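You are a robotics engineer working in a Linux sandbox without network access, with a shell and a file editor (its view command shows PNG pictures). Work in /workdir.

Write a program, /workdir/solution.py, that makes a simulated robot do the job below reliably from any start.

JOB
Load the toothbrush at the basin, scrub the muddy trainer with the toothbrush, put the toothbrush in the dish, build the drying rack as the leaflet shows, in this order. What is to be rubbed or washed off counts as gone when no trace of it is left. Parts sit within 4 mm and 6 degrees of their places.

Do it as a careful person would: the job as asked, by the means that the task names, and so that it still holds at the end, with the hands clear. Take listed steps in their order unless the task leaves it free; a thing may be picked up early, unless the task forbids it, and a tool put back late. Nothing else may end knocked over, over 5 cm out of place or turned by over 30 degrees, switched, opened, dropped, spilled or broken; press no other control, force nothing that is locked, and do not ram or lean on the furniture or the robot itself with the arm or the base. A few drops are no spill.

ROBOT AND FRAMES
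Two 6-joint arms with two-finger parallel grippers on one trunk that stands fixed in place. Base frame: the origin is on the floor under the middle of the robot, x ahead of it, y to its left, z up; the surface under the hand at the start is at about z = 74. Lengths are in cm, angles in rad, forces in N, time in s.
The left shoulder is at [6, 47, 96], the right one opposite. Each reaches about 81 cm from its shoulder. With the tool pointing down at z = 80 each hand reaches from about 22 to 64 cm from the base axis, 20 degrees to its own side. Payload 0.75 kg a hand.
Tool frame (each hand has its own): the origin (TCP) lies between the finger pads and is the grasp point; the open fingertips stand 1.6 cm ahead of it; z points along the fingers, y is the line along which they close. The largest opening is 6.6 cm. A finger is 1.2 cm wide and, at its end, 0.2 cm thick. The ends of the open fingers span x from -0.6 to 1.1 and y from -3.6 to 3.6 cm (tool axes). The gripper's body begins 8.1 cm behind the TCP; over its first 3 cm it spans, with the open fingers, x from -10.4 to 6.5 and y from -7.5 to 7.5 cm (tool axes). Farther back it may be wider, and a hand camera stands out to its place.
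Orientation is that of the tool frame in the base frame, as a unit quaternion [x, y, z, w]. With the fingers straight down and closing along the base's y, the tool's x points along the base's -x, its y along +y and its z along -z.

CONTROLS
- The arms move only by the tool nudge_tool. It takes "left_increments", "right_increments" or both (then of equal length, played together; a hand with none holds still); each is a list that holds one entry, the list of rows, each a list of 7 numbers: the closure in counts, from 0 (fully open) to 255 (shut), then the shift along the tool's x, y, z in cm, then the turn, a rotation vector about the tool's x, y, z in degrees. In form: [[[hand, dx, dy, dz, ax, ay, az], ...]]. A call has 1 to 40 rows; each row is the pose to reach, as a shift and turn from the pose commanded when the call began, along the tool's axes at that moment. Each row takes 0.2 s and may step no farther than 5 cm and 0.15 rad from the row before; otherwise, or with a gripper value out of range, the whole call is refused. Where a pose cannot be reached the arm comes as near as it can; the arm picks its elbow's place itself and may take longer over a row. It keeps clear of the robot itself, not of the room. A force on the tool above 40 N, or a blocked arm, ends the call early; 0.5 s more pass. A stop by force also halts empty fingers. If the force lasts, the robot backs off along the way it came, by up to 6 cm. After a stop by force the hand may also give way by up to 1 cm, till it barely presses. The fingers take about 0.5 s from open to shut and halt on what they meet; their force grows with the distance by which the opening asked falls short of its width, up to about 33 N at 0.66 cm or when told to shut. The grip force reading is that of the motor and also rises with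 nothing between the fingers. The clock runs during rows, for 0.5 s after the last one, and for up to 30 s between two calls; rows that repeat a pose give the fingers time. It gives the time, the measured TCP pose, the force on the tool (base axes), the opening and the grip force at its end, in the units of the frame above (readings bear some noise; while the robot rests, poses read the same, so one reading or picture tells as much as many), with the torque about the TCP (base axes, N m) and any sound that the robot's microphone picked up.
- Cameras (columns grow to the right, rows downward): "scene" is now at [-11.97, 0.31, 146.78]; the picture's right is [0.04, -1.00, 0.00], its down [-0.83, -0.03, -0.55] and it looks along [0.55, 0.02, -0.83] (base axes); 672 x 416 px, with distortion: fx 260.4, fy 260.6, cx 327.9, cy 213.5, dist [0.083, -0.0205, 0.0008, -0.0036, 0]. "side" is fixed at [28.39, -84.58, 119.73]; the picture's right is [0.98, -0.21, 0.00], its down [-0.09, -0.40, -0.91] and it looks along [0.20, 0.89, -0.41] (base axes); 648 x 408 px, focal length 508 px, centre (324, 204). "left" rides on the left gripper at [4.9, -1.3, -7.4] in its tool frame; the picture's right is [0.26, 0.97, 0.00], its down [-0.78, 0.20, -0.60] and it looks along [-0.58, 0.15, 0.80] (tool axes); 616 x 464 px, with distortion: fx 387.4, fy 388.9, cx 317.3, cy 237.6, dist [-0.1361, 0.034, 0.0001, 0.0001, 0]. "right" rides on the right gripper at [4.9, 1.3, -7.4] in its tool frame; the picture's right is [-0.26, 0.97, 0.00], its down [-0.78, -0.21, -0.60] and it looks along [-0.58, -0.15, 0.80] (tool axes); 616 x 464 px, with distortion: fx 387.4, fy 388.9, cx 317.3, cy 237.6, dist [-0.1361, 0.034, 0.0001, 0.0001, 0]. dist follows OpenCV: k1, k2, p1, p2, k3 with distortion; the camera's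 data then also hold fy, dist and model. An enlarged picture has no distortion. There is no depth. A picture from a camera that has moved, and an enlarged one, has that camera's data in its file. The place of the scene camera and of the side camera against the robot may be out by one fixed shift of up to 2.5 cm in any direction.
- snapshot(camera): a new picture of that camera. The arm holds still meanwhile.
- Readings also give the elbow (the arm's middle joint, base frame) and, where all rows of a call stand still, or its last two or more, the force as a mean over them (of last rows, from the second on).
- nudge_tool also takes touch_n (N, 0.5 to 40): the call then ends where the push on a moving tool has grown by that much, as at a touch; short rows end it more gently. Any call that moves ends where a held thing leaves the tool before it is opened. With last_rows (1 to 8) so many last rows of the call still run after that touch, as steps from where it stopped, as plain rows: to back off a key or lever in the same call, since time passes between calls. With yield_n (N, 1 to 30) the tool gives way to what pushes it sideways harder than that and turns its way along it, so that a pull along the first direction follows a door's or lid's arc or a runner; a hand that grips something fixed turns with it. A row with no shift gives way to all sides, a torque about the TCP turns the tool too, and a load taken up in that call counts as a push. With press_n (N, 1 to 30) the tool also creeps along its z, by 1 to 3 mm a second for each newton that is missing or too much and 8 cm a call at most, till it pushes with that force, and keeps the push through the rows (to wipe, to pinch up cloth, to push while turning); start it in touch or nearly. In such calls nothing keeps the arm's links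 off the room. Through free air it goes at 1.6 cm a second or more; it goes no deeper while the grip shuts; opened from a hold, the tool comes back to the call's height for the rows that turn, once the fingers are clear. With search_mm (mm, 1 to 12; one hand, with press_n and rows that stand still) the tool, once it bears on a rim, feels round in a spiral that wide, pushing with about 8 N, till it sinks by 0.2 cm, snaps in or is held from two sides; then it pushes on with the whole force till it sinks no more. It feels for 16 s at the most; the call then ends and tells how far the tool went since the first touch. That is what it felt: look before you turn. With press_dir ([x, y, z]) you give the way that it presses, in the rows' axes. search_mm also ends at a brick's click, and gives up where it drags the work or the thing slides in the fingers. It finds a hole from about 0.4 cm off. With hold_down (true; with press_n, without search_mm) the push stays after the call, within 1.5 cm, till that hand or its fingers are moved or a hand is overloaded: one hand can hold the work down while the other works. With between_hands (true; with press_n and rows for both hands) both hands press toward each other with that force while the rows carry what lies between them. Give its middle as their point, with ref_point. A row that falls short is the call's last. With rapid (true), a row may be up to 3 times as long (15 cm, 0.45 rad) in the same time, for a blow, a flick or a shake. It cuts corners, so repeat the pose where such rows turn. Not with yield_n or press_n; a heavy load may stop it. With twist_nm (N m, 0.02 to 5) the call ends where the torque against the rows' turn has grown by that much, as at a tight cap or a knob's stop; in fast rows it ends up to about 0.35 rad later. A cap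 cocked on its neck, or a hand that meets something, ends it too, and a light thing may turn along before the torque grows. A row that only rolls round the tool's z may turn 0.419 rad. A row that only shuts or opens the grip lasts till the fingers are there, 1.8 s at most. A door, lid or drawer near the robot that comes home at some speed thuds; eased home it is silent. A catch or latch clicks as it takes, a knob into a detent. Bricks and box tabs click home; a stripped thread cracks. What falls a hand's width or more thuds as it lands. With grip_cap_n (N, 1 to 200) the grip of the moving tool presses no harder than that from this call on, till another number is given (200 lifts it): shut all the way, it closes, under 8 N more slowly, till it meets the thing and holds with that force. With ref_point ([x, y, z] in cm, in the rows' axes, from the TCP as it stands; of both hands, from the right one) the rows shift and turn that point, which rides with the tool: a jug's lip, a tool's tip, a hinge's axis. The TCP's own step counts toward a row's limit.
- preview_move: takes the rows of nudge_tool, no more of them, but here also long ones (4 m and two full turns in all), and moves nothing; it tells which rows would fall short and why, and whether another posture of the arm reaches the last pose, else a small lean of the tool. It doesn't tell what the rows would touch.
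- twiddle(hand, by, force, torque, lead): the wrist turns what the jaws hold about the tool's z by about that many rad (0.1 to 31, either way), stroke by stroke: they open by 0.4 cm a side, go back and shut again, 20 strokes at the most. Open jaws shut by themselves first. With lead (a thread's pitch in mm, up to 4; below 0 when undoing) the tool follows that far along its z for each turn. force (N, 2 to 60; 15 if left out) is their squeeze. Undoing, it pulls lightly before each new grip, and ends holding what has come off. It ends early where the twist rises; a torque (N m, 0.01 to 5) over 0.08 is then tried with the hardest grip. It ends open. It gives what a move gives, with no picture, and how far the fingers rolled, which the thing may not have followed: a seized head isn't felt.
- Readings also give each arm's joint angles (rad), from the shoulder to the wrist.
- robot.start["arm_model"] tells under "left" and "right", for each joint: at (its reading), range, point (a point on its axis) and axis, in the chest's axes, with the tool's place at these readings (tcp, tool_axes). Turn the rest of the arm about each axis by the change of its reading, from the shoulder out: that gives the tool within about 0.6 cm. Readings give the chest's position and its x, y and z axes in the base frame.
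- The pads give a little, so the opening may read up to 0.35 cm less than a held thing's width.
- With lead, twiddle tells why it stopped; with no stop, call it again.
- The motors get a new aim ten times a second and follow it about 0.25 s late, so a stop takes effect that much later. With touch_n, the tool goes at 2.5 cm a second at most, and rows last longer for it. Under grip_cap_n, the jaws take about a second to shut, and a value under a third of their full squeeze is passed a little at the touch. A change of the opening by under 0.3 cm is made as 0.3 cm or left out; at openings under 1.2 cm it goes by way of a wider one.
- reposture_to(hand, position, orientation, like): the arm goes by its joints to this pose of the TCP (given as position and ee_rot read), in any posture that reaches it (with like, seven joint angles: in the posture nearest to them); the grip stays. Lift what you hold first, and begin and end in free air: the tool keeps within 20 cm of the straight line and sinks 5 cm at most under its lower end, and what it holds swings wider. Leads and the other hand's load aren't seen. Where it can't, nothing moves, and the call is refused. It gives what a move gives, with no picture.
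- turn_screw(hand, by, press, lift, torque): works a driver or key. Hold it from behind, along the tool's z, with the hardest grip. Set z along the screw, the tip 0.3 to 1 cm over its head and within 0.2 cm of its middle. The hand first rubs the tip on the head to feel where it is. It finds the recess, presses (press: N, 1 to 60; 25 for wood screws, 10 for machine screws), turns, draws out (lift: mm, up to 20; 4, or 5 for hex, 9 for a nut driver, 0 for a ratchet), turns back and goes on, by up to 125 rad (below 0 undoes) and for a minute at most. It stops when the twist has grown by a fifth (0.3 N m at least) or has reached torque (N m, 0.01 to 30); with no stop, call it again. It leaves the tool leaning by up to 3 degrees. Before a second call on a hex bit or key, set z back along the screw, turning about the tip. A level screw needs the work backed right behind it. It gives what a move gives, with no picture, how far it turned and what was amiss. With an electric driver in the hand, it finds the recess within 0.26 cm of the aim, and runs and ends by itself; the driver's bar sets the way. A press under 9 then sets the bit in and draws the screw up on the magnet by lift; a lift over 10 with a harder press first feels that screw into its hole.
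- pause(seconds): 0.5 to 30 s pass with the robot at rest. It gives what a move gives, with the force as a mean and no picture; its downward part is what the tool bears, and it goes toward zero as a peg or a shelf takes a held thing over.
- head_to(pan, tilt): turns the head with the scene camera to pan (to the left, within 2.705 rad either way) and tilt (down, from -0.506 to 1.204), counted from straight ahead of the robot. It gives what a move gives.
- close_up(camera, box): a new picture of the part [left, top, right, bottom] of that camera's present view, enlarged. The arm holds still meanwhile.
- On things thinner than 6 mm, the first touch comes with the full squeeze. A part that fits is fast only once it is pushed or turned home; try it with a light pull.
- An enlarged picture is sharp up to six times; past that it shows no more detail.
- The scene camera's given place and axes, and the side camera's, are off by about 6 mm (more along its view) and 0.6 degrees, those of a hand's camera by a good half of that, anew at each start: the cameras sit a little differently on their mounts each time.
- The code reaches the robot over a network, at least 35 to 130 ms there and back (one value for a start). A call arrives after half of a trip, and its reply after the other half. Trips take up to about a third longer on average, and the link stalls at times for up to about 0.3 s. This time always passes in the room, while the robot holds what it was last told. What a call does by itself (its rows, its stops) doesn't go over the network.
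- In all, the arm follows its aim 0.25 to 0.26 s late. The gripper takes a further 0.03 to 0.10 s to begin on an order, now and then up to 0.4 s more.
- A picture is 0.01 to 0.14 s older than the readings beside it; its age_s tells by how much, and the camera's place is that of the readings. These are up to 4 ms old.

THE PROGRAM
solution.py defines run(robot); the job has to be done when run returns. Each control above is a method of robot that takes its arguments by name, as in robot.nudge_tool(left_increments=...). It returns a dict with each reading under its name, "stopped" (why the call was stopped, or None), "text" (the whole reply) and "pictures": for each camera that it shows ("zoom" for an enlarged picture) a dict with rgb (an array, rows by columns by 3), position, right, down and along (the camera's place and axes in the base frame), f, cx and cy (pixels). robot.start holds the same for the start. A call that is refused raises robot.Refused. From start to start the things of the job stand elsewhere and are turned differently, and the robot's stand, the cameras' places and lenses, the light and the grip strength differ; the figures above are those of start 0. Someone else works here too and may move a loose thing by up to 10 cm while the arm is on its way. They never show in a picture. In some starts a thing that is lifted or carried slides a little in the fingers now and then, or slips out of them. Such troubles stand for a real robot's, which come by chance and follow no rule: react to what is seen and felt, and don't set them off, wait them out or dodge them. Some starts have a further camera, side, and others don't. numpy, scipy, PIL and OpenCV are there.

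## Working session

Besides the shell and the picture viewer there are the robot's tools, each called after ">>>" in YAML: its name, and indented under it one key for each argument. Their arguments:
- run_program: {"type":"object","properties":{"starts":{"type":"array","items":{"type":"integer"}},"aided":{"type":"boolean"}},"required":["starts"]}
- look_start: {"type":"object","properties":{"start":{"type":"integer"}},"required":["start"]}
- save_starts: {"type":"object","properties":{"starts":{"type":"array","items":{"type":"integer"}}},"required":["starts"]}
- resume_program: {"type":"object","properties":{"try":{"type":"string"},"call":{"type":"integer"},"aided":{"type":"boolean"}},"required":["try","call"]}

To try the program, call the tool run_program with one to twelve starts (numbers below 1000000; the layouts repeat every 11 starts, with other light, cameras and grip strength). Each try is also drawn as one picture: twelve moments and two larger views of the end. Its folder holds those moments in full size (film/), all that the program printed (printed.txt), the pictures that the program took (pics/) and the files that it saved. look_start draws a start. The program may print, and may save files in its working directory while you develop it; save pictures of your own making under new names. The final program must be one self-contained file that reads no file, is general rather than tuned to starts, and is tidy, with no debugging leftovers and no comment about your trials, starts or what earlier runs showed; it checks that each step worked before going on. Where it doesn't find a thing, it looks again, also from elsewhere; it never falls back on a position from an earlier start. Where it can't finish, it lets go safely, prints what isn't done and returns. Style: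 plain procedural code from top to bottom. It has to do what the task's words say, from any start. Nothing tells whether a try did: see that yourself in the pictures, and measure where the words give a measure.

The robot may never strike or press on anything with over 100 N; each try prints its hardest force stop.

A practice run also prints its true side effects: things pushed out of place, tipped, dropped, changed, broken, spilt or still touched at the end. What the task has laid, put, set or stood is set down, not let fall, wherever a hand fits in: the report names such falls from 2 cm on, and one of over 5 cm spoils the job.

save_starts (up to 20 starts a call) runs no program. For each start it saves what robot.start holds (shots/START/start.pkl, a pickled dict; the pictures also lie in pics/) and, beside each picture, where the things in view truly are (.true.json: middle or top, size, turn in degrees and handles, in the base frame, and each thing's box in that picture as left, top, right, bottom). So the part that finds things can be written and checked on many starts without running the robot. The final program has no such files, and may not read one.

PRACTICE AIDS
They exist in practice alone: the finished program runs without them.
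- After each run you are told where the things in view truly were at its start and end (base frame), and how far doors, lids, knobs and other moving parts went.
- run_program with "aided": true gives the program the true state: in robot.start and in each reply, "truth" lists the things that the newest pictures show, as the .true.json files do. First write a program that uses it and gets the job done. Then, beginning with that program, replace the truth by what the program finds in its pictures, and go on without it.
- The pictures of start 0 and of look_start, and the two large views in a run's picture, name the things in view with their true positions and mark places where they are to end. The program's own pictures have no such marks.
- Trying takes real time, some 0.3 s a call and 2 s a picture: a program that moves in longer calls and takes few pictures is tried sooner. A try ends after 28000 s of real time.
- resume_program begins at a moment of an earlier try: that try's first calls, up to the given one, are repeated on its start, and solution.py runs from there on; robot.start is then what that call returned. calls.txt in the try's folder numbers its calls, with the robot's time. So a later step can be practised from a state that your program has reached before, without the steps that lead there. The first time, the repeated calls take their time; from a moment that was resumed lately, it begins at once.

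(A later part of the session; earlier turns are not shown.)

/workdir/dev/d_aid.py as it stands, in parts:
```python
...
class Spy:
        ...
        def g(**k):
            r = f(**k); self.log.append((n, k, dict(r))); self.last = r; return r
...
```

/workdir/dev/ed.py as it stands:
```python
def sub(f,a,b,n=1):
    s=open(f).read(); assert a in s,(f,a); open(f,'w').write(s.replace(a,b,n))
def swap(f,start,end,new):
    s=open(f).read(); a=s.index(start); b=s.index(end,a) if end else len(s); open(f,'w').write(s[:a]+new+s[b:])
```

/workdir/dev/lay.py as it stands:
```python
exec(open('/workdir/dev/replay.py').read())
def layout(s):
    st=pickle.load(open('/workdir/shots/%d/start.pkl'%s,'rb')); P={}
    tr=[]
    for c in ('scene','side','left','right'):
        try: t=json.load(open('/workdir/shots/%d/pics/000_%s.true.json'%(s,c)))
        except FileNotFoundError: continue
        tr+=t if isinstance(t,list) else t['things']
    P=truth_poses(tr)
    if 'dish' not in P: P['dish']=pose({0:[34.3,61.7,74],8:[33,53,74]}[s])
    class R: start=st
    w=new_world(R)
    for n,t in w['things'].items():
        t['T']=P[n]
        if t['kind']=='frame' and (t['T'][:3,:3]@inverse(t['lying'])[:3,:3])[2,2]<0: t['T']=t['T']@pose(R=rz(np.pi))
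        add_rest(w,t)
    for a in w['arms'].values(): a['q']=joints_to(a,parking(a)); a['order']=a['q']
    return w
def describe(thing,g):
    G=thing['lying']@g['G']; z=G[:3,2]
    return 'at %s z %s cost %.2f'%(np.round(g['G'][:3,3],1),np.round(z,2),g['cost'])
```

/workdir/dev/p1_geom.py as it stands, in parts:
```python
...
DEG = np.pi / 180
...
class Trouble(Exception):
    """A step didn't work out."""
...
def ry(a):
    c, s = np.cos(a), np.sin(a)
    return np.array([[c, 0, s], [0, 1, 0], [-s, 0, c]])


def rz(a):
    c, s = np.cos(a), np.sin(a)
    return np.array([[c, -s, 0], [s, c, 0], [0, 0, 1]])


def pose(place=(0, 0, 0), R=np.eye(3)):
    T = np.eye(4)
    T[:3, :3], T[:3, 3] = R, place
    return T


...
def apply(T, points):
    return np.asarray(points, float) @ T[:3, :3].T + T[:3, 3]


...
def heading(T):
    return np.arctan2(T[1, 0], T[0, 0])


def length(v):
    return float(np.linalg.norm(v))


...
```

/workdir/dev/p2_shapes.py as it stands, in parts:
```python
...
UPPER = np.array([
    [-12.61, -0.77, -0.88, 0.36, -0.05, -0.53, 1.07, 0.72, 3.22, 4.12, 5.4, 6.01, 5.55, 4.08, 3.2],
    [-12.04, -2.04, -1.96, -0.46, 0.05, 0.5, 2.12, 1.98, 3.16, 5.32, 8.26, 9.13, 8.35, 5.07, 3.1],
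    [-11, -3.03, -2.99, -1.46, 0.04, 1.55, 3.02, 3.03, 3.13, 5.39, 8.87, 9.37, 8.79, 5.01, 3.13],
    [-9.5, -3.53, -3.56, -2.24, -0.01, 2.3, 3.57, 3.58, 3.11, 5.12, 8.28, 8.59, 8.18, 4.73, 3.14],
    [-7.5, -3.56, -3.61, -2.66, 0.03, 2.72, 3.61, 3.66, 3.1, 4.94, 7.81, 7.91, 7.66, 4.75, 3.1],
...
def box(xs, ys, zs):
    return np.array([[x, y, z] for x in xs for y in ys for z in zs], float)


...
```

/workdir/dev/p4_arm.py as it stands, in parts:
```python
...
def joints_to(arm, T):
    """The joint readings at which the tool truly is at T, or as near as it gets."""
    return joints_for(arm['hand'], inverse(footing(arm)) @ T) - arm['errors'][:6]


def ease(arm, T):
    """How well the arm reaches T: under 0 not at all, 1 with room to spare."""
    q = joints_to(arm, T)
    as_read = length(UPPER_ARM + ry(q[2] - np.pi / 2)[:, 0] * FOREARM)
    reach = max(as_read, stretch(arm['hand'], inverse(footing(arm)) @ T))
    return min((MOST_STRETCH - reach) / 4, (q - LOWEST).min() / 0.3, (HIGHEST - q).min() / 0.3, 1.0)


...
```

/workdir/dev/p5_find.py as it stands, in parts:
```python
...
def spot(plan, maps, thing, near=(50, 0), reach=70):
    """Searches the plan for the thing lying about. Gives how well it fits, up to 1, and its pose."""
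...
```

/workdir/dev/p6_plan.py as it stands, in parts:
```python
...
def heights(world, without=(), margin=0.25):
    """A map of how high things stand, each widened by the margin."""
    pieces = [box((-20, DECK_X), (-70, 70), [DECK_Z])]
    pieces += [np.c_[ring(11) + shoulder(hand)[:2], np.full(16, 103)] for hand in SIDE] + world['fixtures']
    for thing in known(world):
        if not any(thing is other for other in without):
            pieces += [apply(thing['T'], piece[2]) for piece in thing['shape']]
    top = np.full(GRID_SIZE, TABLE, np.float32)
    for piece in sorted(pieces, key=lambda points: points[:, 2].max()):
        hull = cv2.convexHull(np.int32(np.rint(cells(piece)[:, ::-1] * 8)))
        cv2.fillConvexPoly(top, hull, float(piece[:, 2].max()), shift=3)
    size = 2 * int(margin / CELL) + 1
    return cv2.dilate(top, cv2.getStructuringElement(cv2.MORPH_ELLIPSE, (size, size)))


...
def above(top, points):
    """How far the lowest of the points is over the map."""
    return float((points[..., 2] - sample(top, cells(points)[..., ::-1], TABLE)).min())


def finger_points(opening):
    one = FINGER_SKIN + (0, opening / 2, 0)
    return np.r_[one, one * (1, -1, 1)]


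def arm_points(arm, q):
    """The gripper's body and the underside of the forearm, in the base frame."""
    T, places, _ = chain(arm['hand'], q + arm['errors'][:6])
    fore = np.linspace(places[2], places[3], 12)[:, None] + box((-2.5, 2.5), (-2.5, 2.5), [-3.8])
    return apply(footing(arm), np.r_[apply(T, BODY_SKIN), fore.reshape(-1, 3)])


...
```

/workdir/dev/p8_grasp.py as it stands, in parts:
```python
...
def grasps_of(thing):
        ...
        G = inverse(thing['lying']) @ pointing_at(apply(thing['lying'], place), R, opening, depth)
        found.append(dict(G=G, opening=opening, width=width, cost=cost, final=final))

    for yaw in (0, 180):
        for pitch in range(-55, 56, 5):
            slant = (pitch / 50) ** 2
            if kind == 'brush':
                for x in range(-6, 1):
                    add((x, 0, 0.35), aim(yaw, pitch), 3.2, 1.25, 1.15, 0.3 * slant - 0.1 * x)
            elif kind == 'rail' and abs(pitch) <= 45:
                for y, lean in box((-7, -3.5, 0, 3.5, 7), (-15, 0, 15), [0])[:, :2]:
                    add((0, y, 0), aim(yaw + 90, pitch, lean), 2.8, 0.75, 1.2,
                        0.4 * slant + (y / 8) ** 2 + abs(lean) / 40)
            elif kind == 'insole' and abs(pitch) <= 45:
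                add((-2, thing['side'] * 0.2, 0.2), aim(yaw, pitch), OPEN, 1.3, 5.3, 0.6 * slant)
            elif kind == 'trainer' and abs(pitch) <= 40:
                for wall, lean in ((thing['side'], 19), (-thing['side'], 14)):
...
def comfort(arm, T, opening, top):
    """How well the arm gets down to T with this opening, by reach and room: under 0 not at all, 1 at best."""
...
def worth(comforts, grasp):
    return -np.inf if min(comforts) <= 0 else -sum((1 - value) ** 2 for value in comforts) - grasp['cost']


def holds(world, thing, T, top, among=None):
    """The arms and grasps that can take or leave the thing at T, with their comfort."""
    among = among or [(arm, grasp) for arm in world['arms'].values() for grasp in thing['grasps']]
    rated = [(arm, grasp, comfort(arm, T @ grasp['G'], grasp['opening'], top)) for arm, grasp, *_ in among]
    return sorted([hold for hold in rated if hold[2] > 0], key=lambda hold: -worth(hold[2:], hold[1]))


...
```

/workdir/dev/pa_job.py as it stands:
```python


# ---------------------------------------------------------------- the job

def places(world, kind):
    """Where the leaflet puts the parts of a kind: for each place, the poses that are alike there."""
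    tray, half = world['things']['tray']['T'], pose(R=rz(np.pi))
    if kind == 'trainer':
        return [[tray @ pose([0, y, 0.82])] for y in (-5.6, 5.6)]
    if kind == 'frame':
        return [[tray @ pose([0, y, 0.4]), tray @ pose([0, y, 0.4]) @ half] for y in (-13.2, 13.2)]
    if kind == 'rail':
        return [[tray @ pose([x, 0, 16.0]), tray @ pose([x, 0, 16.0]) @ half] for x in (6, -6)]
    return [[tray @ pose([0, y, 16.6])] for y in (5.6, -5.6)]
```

```bash
cd /workdir/dev; mv pa_job.py pb_job.py; cat > pa_wash.py <<'EOF'


# ---------------------------------------------------------------- washing

BRISTLES = np.array([7.55, 0, -0.75])
TOE = box(np.arange(4.6, 11.6, 0.1), np.arange(-3.2, 3.21, 0.1), [0])[:, :2]


def on_upper(trainer, spots):
    """The points of the trainer's upper over these spots of its own ground plan, in the base frame."""
    rows = np.array([np.interp(spots[:, 0], UPPER[:, 0], column) for column in UPPER.T]).T
    z = [np.interp(trainer['side'] * y, row[2:7], row[9:14]) for y, row in zip(spots[:, 1], rows)]
    return apply(trainer['T'], np.c_[spots, z])


def normal_at(trainer, spot):
    a, b, c, d = on_upper(trainer, spot + np.array([[1.2, 0], [-1.2, 0], [0, 1.2], [0, -1.2]]))
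    return np.cross(a - b, c - d) / length(np.cross(a - b, c - d))


def brush_on(point, normal, yaw, dip):
    """The brush with its bristles on the point, heading so many degrees, its head lower by dip degrees."""
    across = np.cross(normal, rz(yaw * DEG)[:, 0])
    across /= length(across)
    return pose(point, np.c_[np.cross(across, normal), across, normal] @ ry(dip * DEG)) @ pose(-BRISTLES)


def dip_poses(world):
    """The brush with its bristles under water and its handle clear of the basin's rim."""
    centre = world['things']['basin']['T'][:3, 3] + (0, 0, 1.7)
    return [(brush_on(centre + beyond * rz(yaw * DEG)[:, 0], np.array([0, 0, 1.0]), yaw, dip), 0.05 * beyond)
            for yaw in range(-70, 31, 10) for beyond, dip in ((-1, 36), (0.5, 30), (2, 26))]


def scrub_poses(world, trainer, spot):
    """The brush on the spot with its handle clear of everything, each pose with what speaks against it."""
    brush, point, normal = world['things']['toothbrush'], on_upper(trainer, spot[None])[0], normal_at(trainer, spot)
    top, handle = heights(world, [brush], 1.5), brush['skin'][brush['skin'][:, 0] < 2]
    found = [(brush_on(point, normal, yaw, dip), dip / 40) for yaw in range(-120, 61, 10) for dip in (0, 6, 12, 18, 24)]
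    return [(T, cost) for T, cost in found if above(top, apply(T, handle)) > 0.1]


def dish_poses(world):
    """The brush lying on its bristles and its tail in the middle of the dish."""
    return [world['things']['dish']['T'] @ pose([0, 0, 0.9], rz((yaw + more) * DEG) @ ry(-2.3 * DEG))
            for yaw in (0, 180) for more in (0, -6, 6)]


def best_pose(arm, G, options, top):
    """Of the poses of a thing held by G, with their costs, the best for the arm: its worth and the pose."""
    rated = [(worth([comfort(arm, T @ G, 1.2, top)], dict(cost=cost)), T) for T, cost in options]
    return max(rated, key=lambda pair: pair[0], default=(-np.inf, None))


def washing_hold(world, trainer, spot):
    """The arm and the grasp that serve best for taking the brush, dipping it, scrubbing and putting it away."""
    brush = world['things']['toothbrush']
    top, dips, scrubs = heights(world, [brush]), dip_poses(world), scrub_poses(world, trainer, spot)
    best = (-np.inf, None, None)
    for arm, grasp, value in holds(world, brush, brush['T'], top):
        total = worth([value], grasp)
        for options, least in ((dips, -np.inf), (scrubs, -np.inf), ([(T, 0) for T in dish_poses(world)], -1)):
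            if total > best[0]:
                total += max(best_pose(arm, grasp['G'], options, top)[0], least)
        best = max(best, (total, arm, grasp), key=lambda hold: hold[0])
    note('washing hold', best[0])
    if best[1] is None:
        raise Trouble('no arm can bring the toothbrush to the basin and the trainer')
    return best[1:]
EOF
cat > t_plan2.py <<'EOF'
exec(open('/workdir/dev/lay.py').read())
note=lambda *a: print('%.2f'%a[-1],end=' ')
for s in range(11):
    w=layout(s); th=w['things']; t0=time.time(); tr=th['right trainer']; sp=np.array([8,.3]); b=th['toothbrush']
    try: arm,g=washing_hold(w,tr,sp)
    except Trouble as e: print(s,e); continue
    top=heights(w,[b]); o=[best_pose(arm,g['G'],x,top) for x in (dip_poses(w),scrub_poses(w,tr,sp),[(T,0) for T in dish_poses(w)])]
    print(s,arm['hand'],describe(b,g),'x',g['G'][0,0].round(1),'pick %.2f'%comfort(arm,b['T']@g['G'],3.2,top),*['| %.2f yaw %d dip %d'%(v,heading(T)/DEG,-np.arcsin(T[2,0])/DEG) for v,T in o],'%.0fs'%(time.time()-t0))
EOF
python3 t_plan2.py
```

```text
-1.87 0 left at [-4.1  0.   0.8] z [ 0.26  0.   -0.97] cost 0.43 x -1.0 pick 1.00 | -0.29 yaw -10 dip 25 | -0.15 yaw -119 dip -1 | -inf yaw 0 dip -2 1s
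-1.45 1 left at [-2.4  0.   0.7] z [ 0.71  0.   -0.71] cost 0.44 x -0.7 pick 0.77 | 0.05 yaw -10 dip 36 | -0.00 yaw -90 dip 0 | -inf yaw 0 dip -2 2s
-1.17 2 left at [-1.3  0.   0.8] z [ 0.5   0.   -0.87] cost 0.21 x -0.9 pick 1.00 | 0.04 yaw -20 dip 36 | -0.00 yaw -108 dip -3 | -inf yaw 1 dip -2 3s
-inf 3 no arm can bring the toothbrush to the basin and the trainer
-1.97 4 left at [-3.4  0.   0.7] z [ 0.71  0.   -0.71] cost 0.54 x -0.7 pick 0.43 | 0.05 yaw -39 dip 36 | -0.15 yaw -119 dip -3 | -inf yaw -6 dip -2 1s
-3.30 5 left at [-6.1  0.   0.5] z [ 0.64 -0.   -0.77] cost 0.79 x 0.8 pick 0.11 | -0.41 yaw -10 dip 25 | -0.30 yaw -112 dip 7 | -inf yaw 0 dip -2 1s
-1.88 6 left at [-4.4  0.   0.7] z [ 0.77  0.   -0.64] cost 0.70 x -0.6 pick 1.00 | -0.03 yaw -10 dip 29 | -0.15 yaw -101 dip 4 | -inf yaw -6 dip -2 1s
-inf 7 no arm can bring the toothbrush to the basin and the trainer
-2.81 8 left at [-4.4  0.   0.8] z [ 0.64  0.   -0.77] cost 0.59 x -0.8 pick 0.47 | -0.94 yaw -10 dip 25 | -0.00 yaw -100 dip 0 | -inf yaw 0 dip -2 1s
-1.23 9 left at [-2.2  0.   0.8] z [ 0.34  0.   -0.94] cost 0.25 x -0.9 pick 1.00 | 0.02 yaw -20 dip 36 | -0.00 yaw -109 dip -2 | -inf yaw -21 dip -2 4s
-1.33 10 left at [-3.2  0.   0.8] z [ 0.42  0.   -0.91] cost 0.38 x -0.9 pick 0.96 | 0.05 yaw -20 dip 36 | -0.00 yaw -109 dip -2 | -inf yaw 13 dip -2 2s
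```

```bash
cd /workdir/dev; python3 - <<'EOF'
from ed import *
swap('pa_wash.py',"    found = [(brush_on(point, normal, yaw, dip), dip / 40)","    return [(T, cost)","""    found = [(brush_on(point, up / length(up), yaw, dip), dip / 40 + 0.3 * share)
             for share in (0, 0.5, 1) for up in [normal + share * ((0, 0, 1) - normal)]
             for yaw in range(-180, 180, 15) for dip in (0, 8, 16, 24)]
""")
sub('pa_wash.py',"""    return [world['things']['dish']['T'] @ pose([0, 0, 0.9], rz((yaw + more) * DEG) @ ry(-2.3 * DEG))
            for yaw in (0, 180) for more in (0, -6, 6)]""","""    return [world['things']['dish']['T'] @ pose([0, 0, 1.3], rz((yaw + more) * DEG))
            for yaw in (0, 180) for more in (0, -6, 6)]""")
sub('pa_wash.py','"""The brush lying on its bristles and its tail in the middle of the dish."""','"""The brush in the middle of the dish, its bristles just over the floor."""')
sub('p8_grasp.py',"3.2, 1.25, 1.15,","2.6, 1.0, 1.15,")
sub('p6_plan.py',"""        if not any(thing is other for other in without):
            pieces += [apply(thing['T'], piece[2]) for piece in thing['shape']]
""","""        if not any(thing is other for other in without):
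            own = [piece[2] for piece in thing['shape']]
            if thing['kind'] == 'dish':
                own = [box((-11, 11), (-4, 4), [0.4])] + [piece for k in (-1, 1) for piece in (
                    box((-11.2, 11.2), (k * 3.6, k * 4), [1.6]), box((k * 10.8, k * 11.2), (-4, 4), [1.6]))]
            pieces += [apply(thing['T'], points) for points in own]
""")
sub('pa_wash.py',"comfort(arm, T @ G, 1.2, top)","comfort(arm, T @ G, 1.6, top)")
EOF
python3 t_plan2.py
```

```text
-0.75 0 left at [-4.2  0.   1.1] z [ 0.26  0.   -0.97] cost 0.43 x -1.0 pick 1.00 | -0.32 yaw -10 dip 25 | -0.00 yaw -132 dip -11 | -0.01 yaw 174 dip 0 1s
-0.86 1 left at [-5.3  0.   0.7] z [ 0.64 -0.   -0.77] cost 0.69 x 0.8 pick 0.57 | 0.01 yaw -29 dip 36 | -0.00 yaw -90 dip 0 | -0.00 yaw 180 dip 0 2s
-0.29 2 left at [-1.3  0.   0.8] z [ 0.5  -0.   -0.87] cost 0.21 x 0.9 pick 1.00 | -0.03 yaw -39 dip 36 | -0.05 yaw -118 dip -6 | -0.00 yaw -179 dip 0 1s
-inf 3 no arm can bring the toothbrush to the basin and the trainer
-1.13 4 left at [-5.3  0.   1.1] z [ 0.42  0.   -0.91] cost 0.57 x -0.9 pick 0.42 | -0.19 yaw -10 dip 25 | -0.02 yaw -132 dip -12 | -0.00 yaw 167 dip 0 2s
-2.27 5 left at [-5.3  0.   0.7] z [ 0.64 -0.   -0.77] cost 0.69 x 0.8 pick 0.17 | -0.58 yaw -10 dip 25 | -0.30 yaw -135 dip 0 | -0.00 yaw -174 dip 0 1s
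-1.46 6 left at [-4.7  0.   0.9] z [ 0.77  0.   -0.64] cost 0.70 x -0.6 pick 1.00 | -0.03 yaw -10 dip 29 | -0.00 yaw -90 dip 2 | -0.74 yaw 167 dip 0 2s
-3.42 7 left at [-1.6  0.   1. ] z [ 0.64  0.   -0.77] cost 0.29 x -0.8 pick 0.01 | -0.95 yaw -10 dip 29 | -0.20 yaw -49 dip 22 | -inf yaw -3 dip 0 1s
-2.55 8 left at [-3.6  0.   1. ] z [ 0.71  0.   -0.71] cost 0.54 x -0.7 pick 0.19 | -0.36 yaw -10 dip 25 | -0.00 yaw -91 dip 3 | -inf yaw 0 dip 0 1s
-0.15 9 left at [-0.3  0.   1.1] z [ 0.42  0.   -0.91] cost 0.07 x -0.9 pick 0.72 | 0.03 yaw -20 dip 36 | -0.00 yaw -104 dip -1 | -0.03 yaw -27 dip 0 1s
-0.58 10 left at [-1.3  0.   0.8] z [ 0.5  -0.   -0.87] cost 0.21 x 0.9 pick 0.46 | 0.04 yaw -39 dip 36 | -0.12 yaw -118 dip -5 | -0.00 yaw -166 dip 0 2s
```

```bash
cd /workdir/dev; cat > r7.py <<'EOF'
exec(open('/workdir/dev/lay.py').read())
for s in (3,7):
    w=layout(s); th=w['things']; tr=th['right trainer']; sp=np.array([8,.3]); b=th['toothbrush']; arm=w['arms']['left']
    top=heights(w,[b]); D=dip_poses(w); S=scrub_poses(w,tr,sp); print(s,len(S),sorted(set(int(round(heading(T)/DEG/15)*15) for T,c in S)))
    for g in b['grasps']:
        G=g['G']; p=round(np.arctan2(G[0,2],-G[2,2])/DEG); x=round(G[0,3]+G[0,2]*(G[2,3]-.35)/-G[2,2])
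        if p in(20,30,40,50) and x in(-5,-1):
            T=b['T']@G; print(p,x,'cam','under' if G[0,0]<0 else 'top','ease %.2f fing %.2f body %.2f'%(ease(arm,T),above(top,apply(T,finger_points(2.6))),above(top,arm_points(arm,joints_to(arm,T)))),'dip %.2f scrub %.2f'%(best_pose(arm,G,D,top)[0],best_pose(arm,G,S,top)[0]))
EOF
python3 r7.py
```

```text
3 184 [-180, -165, -150, -135, -120, -105, -90, -75, -60, -45, -30, -15, 0, 15, 30, 45, 60, 75, 90, 105, 120, 135, 150, 165, 180]
20 -5 cam under ease 0.67 fing 1.08 body 4.64 dip -inf scrub -0.00
20 -1 cam under ease 0.99 fing 1.08 body 5.77 dip -inf scrub -0.00
30 -5 cam under ease -0.29 fing 1.08 body 2.34 dip -inf scrub -0.00
30 -1 cam under ease 0.02 fing 1.08 body 4.67 dip -inf scrub -0.00
40 -5 cam under ease -0.47 fing 1.08 body 0.71 dip -0.05 scrub -0.00
40 -1 cam under ease -0.37 fing 1.08 body 2.88 dip -inf scrub -0.00
50 -5 cam under ease -0.59 fing 0.50 body -0.67 dip 0.05 scrub -0.00
50 -1 cam under ease -0.56 fing 1.08 body 1.37 dip -0.24 scrub -0.00
50 -5 cam top ease -0.53 fing 0.51 body -1.18 dip 0.05 scrub -0.00
50 -1 cam top ease -0.52 fing 1.08 body -1.18 dip -0.47 scrub -0.00
40 -5 cam top ease -0.42 fing 1.06 body 0.16 dip -0.22 scrub -0.00
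40 -1 cam top ease -0.37 fing 1.08 body 1.55 dip -inf scrub -0.00
30 -5 cam top ease -0.33 fing 1.08 body 1.24 dip -inf scrub -0.00
30 -1 cam top ease -0.47 fing 1.08 body 4.22 dip -inf scrub -0.00
20 -5 cam top ease -0.55 fing 1.08 body 2.84 dip -inf scrub -0.00
20 -1 cam top ease -0.56 fing 1.08 body 6.76 dip -inf scrub -0.00
7 168 [-180, -165, -150, -135, -120, -105, -90, -75, -60, -45, -30, -15, 0, 15, 30, 45, 60, 75, 90, 105, 120, 135, 150, 165, 180]
20 -5 cam under ease 0.35 fing 1.08 body 1.39 dip -inf scrub -0.20
20 -1 cam under ease 0.63 fing 1.08 body 4.64 dip -inf scrub -0.15
30 -5 cam under ease -0.36 fing 1.08 body -0.68 dip -0.93 scrub -0.20
30 -1 cam under ease -0.23 fing 1.08 body 2.46 dip -inf scrub -0.20
40 -5 cam under ease 0.23 fing 1.08 body -1.64 dip -0.03 scrub -0.20
40 -1 cam under ease 0.07 fing 1.08 body 1.14 dip -0.95 scrub -0.20
50 -5 cam under ease -0.31 fing 0.76 body -2.72 dip 0.05 scrub -0.20
50 -1 cam under ease -0.18 fing 1.08 body -1.43 dip 0.05 scrub -0.20
50 -5 cam top ease 0.31 fing 0.51 body -3.38 dip 0.05 scrub -0.20
50 -1 cam top ease 0.34 fing 1.08 body -1.18 dip -0.00 scrub -0.20
40 -5 cam top ease 0.37 fing 1.06 body -2.19 dip -0.04 scrub -0.20
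40 -1 cam top ease 0.07 fing 1.08 body 0.16 dip -inf scrub -0.20
30 -5 cam top ease -0.37 fing 1.08 body -1.11 dip -inf scrub -0.20
30 -1 cam top ease -0.24 fing 1.08 body 2.22 dip -inf scrub -0.20
20 -5 cam top ease 0.34 fing 1.08 body 1.10 dip -inf scrub -0.20
20 -1 cam top ease 0.24 fing 1.08 body 4.48 dip -inf scrub -0.15
```

```bash
cd /workdir/dev && ls -la && wc -l *.py && cat build.sh && cat p1_geom.py p2_shapes.py
```

```text
total 1562852
drwxr-xr-x 2 agent agent      4096 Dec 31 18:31 .
drwxr-xr-x 8 agent agent      4096 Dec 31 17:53 ..
-rw-r--r-- 1 agent agent       346 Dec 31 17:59 an_move.py
-rw-r--r-- 1 agent agent      1601 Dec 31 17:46 armfit.py
-rw-r--r-- 1 agent agent      1516 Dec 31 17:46 armfit2.py
-rw-r--r-- 1 agent agent      1797 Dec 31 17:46 armfit3.py
-rw-r--r-- 1 agent agent      2417 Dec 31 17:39 ba1.py
-rw-r--r-- 1 agent agent      2476 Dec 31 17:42 ba2.py
-rw-r--r-- 1 agent agent 266370968 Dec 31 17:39 ba_0.pkl
-rw-r--r-- 1 agent agent 266370968 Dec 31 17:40 ba_6.pkl
-rw-r--r-- 1 agent agent 266370968 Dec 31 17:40 ba_7.pkl
-rw-r--r-- 1 agent agent 799162734 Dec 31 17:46 ba_all.pkl
-rwxr-xr-x 1 agent agent       195 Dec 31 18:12 build.sh
-rw-r--r-- 1 agent agent       641 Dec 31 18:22 calls.py
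-rw-r--r-- 1 agent agent      2564 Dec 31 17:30 cam.py
-rw-r--r-- 1 agent agent      1399 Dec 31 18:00 colstat.py
-rw-r--r-- 1 agent agent      1003 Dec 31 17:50 crops.py
-rw-r--r-- 1 agent agent      1990 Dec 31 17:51 crops2.py
-rw-r--r-- 1 agent agent      4828 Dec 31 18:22 d_aid.py
-rw-r--r-- 1 agent agent      7650 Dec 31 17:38 dv.py
-rw-r--r-- 1 agent agent      1492 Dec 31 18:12 dv2.py
-rw-r--r-- 1 agent agent       238 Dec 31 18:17 ed.py
-rw-r--r-- 1 agent agent      1089 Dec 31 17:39 fing.py
-rw-r--r-- 1 agent agent      1768 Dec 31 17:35 fric.py
-rw-r--r-- 1 agent agent      1607 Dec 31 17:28 kin.py
-rw-r--r-- 1 agent agent       936 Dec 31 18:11 lay.py
-rw-r--r-- 1 agent agent      1535 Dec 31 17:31 leaf.py
-rw-r--r-- 1 agent agent   1789463 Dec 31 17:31 leaf_rect.png
-rw-r--r-- 1 agent agent       660 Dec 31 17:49 leafchk.py
-rw-r--r-- 1 agent agent      3866 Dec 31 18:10 p1_geom.py
-rw-r--r-- 1 agent agent      7598 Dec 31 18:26 p2_shapes.py
-rw-r--r-- 1 agent agent     10810 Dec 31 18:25 p3_see.py
-rw-r--r-- 1 agent agent      8293 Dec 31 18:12 p4_arm.py
-rw-r--r-- 1 agent agent     16351 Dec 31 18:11 p5_find.py
-rw-r--r-- 1 agent agent      5497 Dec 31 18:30 p6_plan.py
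-rw-r--r-- 1 agent agent      3426 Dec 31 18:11 p7_ready.py
-rw-r--r-- 1 agent agent      6548 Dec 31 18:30 p8_grasp.py
-rw-r--r-- 1 agent agent      3632 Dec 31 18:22 p9_carry.py
-rw-r--r-- 1 agent agent      3618 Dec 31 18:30 pa_wash.py
-rw-r--r-- 1 agent agent       667 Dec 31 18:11 pb_job.py
-rw-r--r-- 1 agent agent       472 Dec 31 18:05 r1.py
-rw-r--r-- 1 agent agent       559 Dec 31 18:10 r2.py
-rw-r--r-- 1 agent agent      1031 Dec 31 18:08 r3.py
-rw-r--r-- 1 agent agent       559 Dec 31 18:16 r4.py
-rw-r--r-- 1 agent agent       488 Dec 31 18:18 r5.py
-rw-r--r-- 1 agent agent       388 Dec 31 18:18 r6.py
-rw-r--r-- 1 agent agent       768 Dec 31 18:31 r7.py
-rw-r--r-- 1 agent agent       628 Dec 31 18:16 redump.py
-rw-r--r-- 1 agent agent      2076 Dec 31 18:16 replay.py
-rw-r--r-- 1 agent agent      1114 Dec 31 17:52 rests.py
-rw-r--r-- 1 agent agent      6288 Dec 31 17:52 shapes_dev.py
-rw-r--r-- 1 agent agent      1259 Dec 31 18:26 t_dev.py
-rw-r--r-- 1 agent agent       486 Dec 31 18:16 t_look.py
-rw-r--r-- 1 agent agent       976 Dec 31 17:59 t_move.py
-rw-r--r-- 1 agent agent       907 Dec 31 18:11 t_plan.py
-rw-r--r-- 1 agent agent       650 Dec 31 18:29 t_plan2.py
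-rw-r--r-- 1 agent agent       213 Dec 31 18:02 t_ready.py
-rw-r--r-- 1 agent agent      1005 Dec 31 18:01 t_spot.py
-rw-r--r-- 1 agent agent      3719 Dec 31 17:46 theta.pkl
-rw-r--r-- 1 agent agent       252 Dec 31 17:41 v1.py
     6 an_move.py
    31 armfit.py
    24 armfit2.py
    31 armfit3.py
    40 ba1.py
    45 ba2.py
     6 calls.py
    42 cam.py
    24 colstat.py
    18 crops.py
    32 crops2.py
    79 d_aid.py
   106 dv.py
    23 dv2.py
     4 ed.py
    20 fing.py
    32 fric.py
    27 kin.py
    21 lay.py
    29 leaf.py
    13 leafchk.py
   129 p1_geom.py
   141 p2_shapes.py
   199 p3_see.py
   180 p4_arm.py
   285 p5_find.py
   122 p6_plan.py
    71 p7_ready.py
   121 p8_grasp.py
    82 p9_carry.py
    71 pa_wash.py
    14 pb_job.py
    13 r1.py
     8 r2.py
    17 r3.py
    10 r4.py
     9 r5.py
     7 r6.py
     8 r7.py
    13 redump.py
    32 replay.py
    15 rests.py
    85 shapes_dev.py
    22 t_dev.py
     9 t_look.py
    18 t_move.py
    14 t_plan.py
     8 t_plan2.py
     9 t_ready.py
    14 t_spot.py
     6 v1.py
  2385 total
#!/bin/bash
# usage: build.sh [extra files]  -> /workdir/solution.py
cd /workdir/dev; cat $(ls p[0-9a-z]_*.py) "$@" > ../solution.py; python3 -m py_compile ../solution.py && wc -l ../solution.py
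import cv2
import numpy as np
from scipy import ndimage
from scipy.spatial import ConvexHull, cKDTree
from scipy.spatial.transform import Rotation

TABLE = 74.0
DECK_X, DECK_Z = 17.7, 83.5
DEG = np.pi / 180
SIDE = {'left': -1.0, 'right': 1.0}


class Trouble(Exception):
    """A step didn't work out."""


# ---------------------------------------------------------------- geometry

def turn(vector):
    return cv2.Rodrigues(np.array(vector, float))[0]


def turn_of(R):
    return Rotation.from_matrix(R).as_rotvec()


def rx(a):
    c, s = np.cos(a), np.sin(a)
    return np.array([[1, 0, 0], [0, c, -s], [0, s, c]])


def ry(a):
    c, s = np.cos(a), np.sin(a)
    return np.array([[c, 0, s], [0, 1, 0], [-s, 0, c]])


def rz(a):
    c, s = np.cos(a), np.sin(a)
    return np.array([[c, -s, 0], [s, c, 0], [0, 0, 1]])


def pose(place=(0, 0, 0), R=np.eye(3)):
    T = np.eye(4)
    T[:3, :3], T[:3, 3] = R, place
    return T


def inverse(T):
    return pose(-T[:3, :3].T @ T[:3, 3], T[:3, :3].T)


def apply(T, points):
    return np.asarray(points, float) @ T[:3, :3].T + T[:3, 3]


def moved(T, step):
    """T shifted, and turned about its own origin, in base axes."""
    return pose(T[:3, 3] + step[:3], turn(step[3:]) @ T[:3, :3] if len(step) > 3 else T[:3, :3])


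def gap(T, goal):
    """The step for which moved(T, step) is the goal."""
    return np.r_[goal[:3, 3] - T[:3, 3], turn_of(goal[:3, :3] @ T[:3, :3].T)]


def raised(T, height):
    return moved(T, [0, 0, height])


def heading(T):
    return np.arctan2(T[1, 0], T[0, 0])


def length(v):
    return float(np.linalg.norm(v))


def aim(yaw, pitch=0.0, lean=0.0):
    """Fingers down, then pitched ahead and leant to the left of the heading yaw; degrees."""
    return rz(yaw * DEG) @ ry(-pitch * DEG) @ rx(lean * DEG) @ np.diag([-1.0, 1.0, -1.0])


# ---------------------------------------------------------------- the arm's joints

UPPER_ARM = np.array([5.955, 0.0, 30.0])
FOREARM, WRIST_TO_TCP = 30.0, 19.99
TOOL_AXES = np.array([[0, 0, 1.0], [0, 1, 0], [-1, 0, 0]])


def shoulder(hand):
    return np.array([6.0, -47.0 * SIDE[hand], 96.0])


def chain(hand, q):
    """The tool's pose, and each joint's place and axis, at the six joint angles q."""
    s = SIDE[hand]
    waist = rz(s * q[0])
    elbow = shoulder(hand) + waist @ ry(q[1]) @ UPPER_ARM
    fore = waist @ ry(q[1] + q[2] - np.pi / 2)
    wrist = elbow + fore[:, 0] * FOREARM
    rolled = fore @ rx(s * q[3])
    end = rolled @ ry(q[4]) @ rx(s * q[5])
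    places = np.array([shoulder(hand), shoulder(hand), elbow, wrist, wrist, wrist])
    axes = np.array([s * waist[:, 2], waist[:, 1], waist[:, 1], s * fore[:, 0], rolled[:, 1], s * end[:, 0]])
    return pose(wrist + end[:, 0] * WRIST_TO_TCP, end @ TOOL_AXES), places, axes


def jacobian(hand, q):
    T, places, axes = chain(hand, q)
    return np.c_[np.cross(axes, T[:3, 3] - places), axes].T


def stretch(hand, T):
    """The distance from the shoulder to the wrist at this pose of the tool."""
    return length(T[:3, 3] - T[:3, 2] * WRIST_TO_TCP - shoulder(hand))


def joints_for(hand, T):
    s, upper = SIDE[hand], length(UPPER_ARM)
    w = T[:3, 3] - T[:3, 2] * WRIST_TO_TCP - shoulder(hand)
    d = min(length(w), upper + FOREARM - 1e-6)
    bend = np.arctan2(UPPER_ARM[0], UPPER_ARM[2])
    waist = np.arctan2(w[1], w[0])
    lift = (np.pi / 2 - np.arctan2(w[2], np.hypot(w[0], w[1])) - bend
            - np.arccos(np.clip((upper ** 2 + d ** 2 - FOREARM ** 2) / (2 * upper * d), -1, 1)))
    elbow = np.pi + bend - np.arccos(np.clip((upper ** 2 + FOREARM ** 2 - d ** 2) / (2 * upper * FOREARM), -1, 1))
    M = (rz(waist) @ ry(lift + elbow - np.pi / 2)).T @ T[:3, :3] @ TOOL_AXES.T
    return np.array([s * waist, lift, elbow, s * np.arctan2(M[1, 0], -M[2, 0]),
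                     np.arccos(np.clip(M[0, 0], -1, 1)), s * np.arctan2(M[0, 1], M[0, 2])])


# ---------------------------------------------------------------- the things' shapes

# A shape is a list of convex pieces (layer, tint, corner points), in cm in the thing's own frame.
# Higher layers are drawn over lower ones; a fraction of a layer counts as being a little nearer.
# A tint's row holds the colour mix that falls at its border and the least fall that counts.
TEAL, WOOD, CLOTH, RED, YELLOW, GREEN, SOLE, LIT, BLACK, GREY, PLAIN, HIDING = range(12)
MASKING = (BLACK, HIDING)
UNTRACED = (GREY, PLAIN, HIDING)
TINTS = np.array([[-1, 1, 0, .015], [1, 0, -1, .02], [-1, 0, .4, .02], [1, -.5, -.5, .03], [.5, .5, -1, .03],
                  [0, 1, -1, .015], [0, 0, -1, .025], [.33, .33, .33, .008], [-.33, -.33, -.33, .025],
                  [0, 0, 0, 1], [0, 0, 0, 1], [0, 0, 0, 1]])

# The left trainer's upper, heel to toe: x, then seven y and seven z of each cross-section.
UPPER = np.array([
    [-12.61, -0.77, -0.88, 0.36, -0.05, -0.53, 1.07, 0.72, 3.22, 4.12, 5.4, 6.01, 5.55, 4.08, 3.2],
    [-12.04, -2.04, -1.96, -0.46, 0.05, 0.5, 2.12, 1.98, 3.16, 5.32, 8.26, 9.13, 8.35, 5.07, 3.1],
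    [-11, -3.03, -2.99, -1.46, 0.04, 1.55, 3.02, 3.03, 3.13, 5.39, 8.87, 9.37, 8.79, 5.01, 3.13],
    [-9.5, -3.53, -3.56, -2.24, -0.01, 2.3, 3.57, 3.58, 3.11, 5.12, 8.28, 8.59, 8.18, 4.73, 3.14],
    [-7.5, -3.56, -3.61, -2.66, 0.03, 2.72, 3.61, 3.66, 3.1, 4.94, 7.81, 7.91, 7.66, 4.75, 3.1],
    [-5, -3.38, -3.47, -2.79, 0.09, 2.79, 3.56, 3.61, 2.89, 4.83, 7.91, 7.67, 7.89, 4.94, 2.89],
    [-2.5, -3.35, -3.43, -2.46, 0.19, 2.18, 3.57, 3.68, 2.65, 5.09, 8.37, 8.3, 8.87, 5.18, 2.68],
    [-0.5, -3.56, -3.59, -2.16, 0.25, 2.1, 3.83, 3.85, 2.51, 5.1, 7.83, 8.32, 8.26, 4.91, 2.46],
    [2, -4.29, -4.19, -2.44, 0.22, 2.71, 4.29, 4.44, 2.31, 4.51, 6.52, 7.35, 6.29, 4.36, 2.22],
    [4.5, -4.54, -4.23, -2.65, 0.12, 3.48, 4.27, 4.49, 2.14, 3.84, 5.3, 6.07, 4.76, 3.56, 2.1],
    [7, -4.15, -3.85, -2.7, -0.05, 3.19, 3.71, 3.98, 2.12, 3.31, 4.45, 5, 3.72, 3.09, 2.12],
    [9, -3.73, -3.36, -2.48, -0.2, 2.57, 3.04, 3.36, 2.2, 3.1, 3.97, 4.33, 3.48, 2.96, 2.22],
    [10.6, -3.06, -2.72, -1.98, -0.31, 1.71, 2.24, 2.55, 2.52, 3.07, 3.66, 3.86, 3.51, 3.07, 2.52],
    [11.95, -1.91, -1.73, -1.27, -0.38, 0.55, 0.95, 1.31, 2.77, 2.99, 3.29, 3.45, 3.24, 3.02, 2.75],
    [12.33, -0.72, -0.96, -0.64, -0.43, -0.48, -0.24, 0.05, 2.95, 2.88, 2.78, 2.8, 2.74, 2.81, 2.91]])
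# The left insole, heel to toe: x, inner edge, outer edge.
INSOLE = np.array([
    [-11.05, -10.7, -10, -9, -7.5, -5, -2.5, -0.5, 1.5, 3.5, 5.5, 7, 8.5, 10, 11.2, 12.8, 13.21],
    [-0.15, -1.27, -1.94, -2.35, -2.49, -2.45, -2.4, -2.53, -3.08, -3.66, -3.96, -3.94, -3.77, -3.45, -3.01, -1.83, -1],
    [0.12, 1.25, 1.99, 2.45, 2.61, 2.68, 2.84, 3.12, 3.49, 3.83, 3.92, 3.71, 3.38, 2.89, 2.32, 0.79, -0.24]]).T
# The toothbrush, tail to head, bristles down: x, half width, z of the middle, half height.
HANDLE = np.array([[-9.15, -8.7, -7.5, -4, -1, 1.5, 4, 5.5, 6.5, 7.8, 8.8, 9.15],
                   [0.2, 0.64, 0.63, 0.55, 0.63, 0.36, 0.23, 0.38, 0.67, 0.63, 0.53, 0.22],
                   [0.5, 0.36, 0.38, 0.35, 0.32, 0.44, 0.48, 0.49, 0.48, 0.49, 0.45, 0.55],
                   [0.1, 0.5, 0.41, 0.43, 0.45, 0.32, 0.29, 0.31, 0.33, 0.29, 0.4, 0.09]]).T


def box(xs, ys, zs):
    return np.array([[x, y, z] for x in xs for y in ys for z in zs], float)


def ring(radius, count=16):
    a = np.arange(count) * 2 * np.pi / count
    return radius * np.c_[np.cos(a), np.sin(a)]


def rounded(half_x, half_y, radius, z):
    return np.array([[sx * (half_x - radius + radius * np.cos(a)), sy * (half_y - radius + radius * np.sin(a)), z]
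                     for sx in (-1, 1) for sy in (-1, 1) for a in np.linspace(0, np.pi / 2, 4)])


def loft(sections, tint, layer=0):
    return [(layer, tint, np.r_[a, b]) for a, b in zip(sections, sections[1:])]


def tray_shape():
    shape = [(-4, GREY, np.r_[rounded(14.7, 14.7, 1.4, 0), rounded(15, 15, 1.6, 1.6)]),
             (-2, GREY, box((-12.5, 12.5), (-.2, .2), (.3, 1.6))), (-1, LIT, box((-12.46, 12.46), (-.19, .19), [1.92]))]
    shape += [(-3, LIT, box((x - .27, x + .27), (-11.15, 11.15), [.82])) for x in range(-12, 13, 2)]
    for place in box((-6, 6), (-13.2, 13.2), [0]):
        shape.append((0.05, GREY, box((-1.1, 1.1), (-.95, .95), (.3, 2.8)) + place))
        for k in (-1, 1):
            shape += [(0, LIT, box((-1.03, 1.03), (k * .63, k * .94), [2.76]) + place),
                      (0, LIT, box((k * .73, k * 1.03), (-.94, .94), [2.76]) + place)]
    return shape


def frame_shape():
    shape, ys = [(0, TEAL, box((-5.5, 5.5), (-.42, .42), (z - .65, z + .65))) for z in (5.16, 12.16)], (-.52, .52)
    for x in (-6, 6):
        pieces = [box((-.66, .66), ys, zs) for zs in ((2.4, 7), (6.9, 14.3))] + [
            np.r_[box((-.4, .4), ys, [0]), box((-.66, .66), ys, (.3, 2.45))], box((-1.26, 1.26), ys, (14.21, 15.13))]
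        pieces += [np.r_[box((k * .69, k * 1.26), ys, (15, 15.94)), box((k * .92, k * 1.26), ys, [16.39])]
                   for k in (-1, 1)]
        shape += [(0, TEAL, piece + (x, 0, 0)) for piece in pieces]
    return shape


def rail_shape():
    rod = loft([np.insert(ring(.58, 24), 1, y, 1) for y in np.linspace(-14, 14, 5)], WOOD)
    return rod + [(0, TEAL, box((-.82, .82), (k * 14.06, k * 15.1), (-.82, .82))) for k in (-1, 1)]


def insole_shape(side):
    return loft([box([x], (side * a, side * b), [.4]) for x, a, b in INSOLE], SOLE, 0.5)


def trainer_shape(side):
    upper = [np.c_[np.full(7, row[0]), side * row[1:8], row[8:]] for row in UPPER]
    sole = [np.r_[box([row[0] * 1.03], [side * (row[1] - .35)], (0, row[8])),
                  box([row[0] * 1.03], [side * (row[7] + .35)], (0, row[14]))] for row in UPPER]
    return loft(upper, CLOTH) + loft(sole, PLAIN, -0.9) + [(0, PLAIN, box((-12.4, -11), (-.6, .6), (9, 10.6)))]


def brush_shape():
    handle = loft([np.c_[np.full(12, x), ring(1, 12) * (w, h) + (0, z)] for x, w, z, h in HANDLE], GREEN, 0.2)
    return handle + [(0.1, PLAIN, box((6.3, 8.8), (-.5, .5), (-.75, .2)))]


def brush_rest_shape():
    return [(-2, TEAL, box((-6.5, 6.5), (-1.5, 1.5), (0, .3)))] + [
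        (-1, TEAL, box((x - .35, x + .35), (-1.3, 1.3), (.3, 2.1))) for x in (-5.9, 5.9)]


def insole_rest_shape():
    return [(-2, WOOD, box((-8.5, 8.5), (-.6, .6), (0, 1.2)))] + [
        (-1, WOOD, box((x - .6, x + .6), (-10, 10), (0, 1.6))) for x in (-8.35, 1.5, 8.35)]


def basin_shape():
    rings = [np.c_[ring(r, 48), np.full(48, z)] for r, z in ((4.75, 0), (5.95, 1.3), (6.88, 3.3), (7.47, 6.01))]
    return [(0, RED, np.concatenate(rings))]


def dish_shape():
    return [(-1, YELLOW, np.r_[rounded(11.25, 4.02, 1.33, 1.44), rounded(11.03, 3.72, 1.33, 0)])]


def finger_shape(width, tint):
    shape = []
    for k in (-1, 1):
        y = k * (width / 2 + np.array([0, .17, .69, 3.17, 2.79, .8, 2.8]))
        shape.append((1, tint, np.r_[box((-.22, .78), y[:2], [1.6]), box([-2.73], y[2:4], [-5.5]),
                                     box([2.23], y[[2, 4]], [-5.5])]))
        root = np.r_[ring(.66) + (2.47, -5.61), [[2.9, -7], [0, -7]]]
        shape.append((2, HIDING, np.concatenate([np.insert(root, 1, v, 1) for v in y[5:]])))
    return shape


def hand_shape():
    """The gripper behind its fingers: slide, finger roots, motor, bracket and camera."""
    return [(2, HIDING, piece) for piece in (
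        box((-3.2, 3.2), (-7.5, 7.5), (-10.8, -8.1)), box((-2.8, 2.8), (-6.5, 6.5), (-8.1, -5.5)),
        box((-3.8, 3.8), (-3.5, 3.5), (-23.5, -10.8)), box((-11, 0), (-2.5, 2.5), (-15, -9)),
        box((3, 6.6), (-2.4, 2.4), (-9.8, -6.8)))]
```

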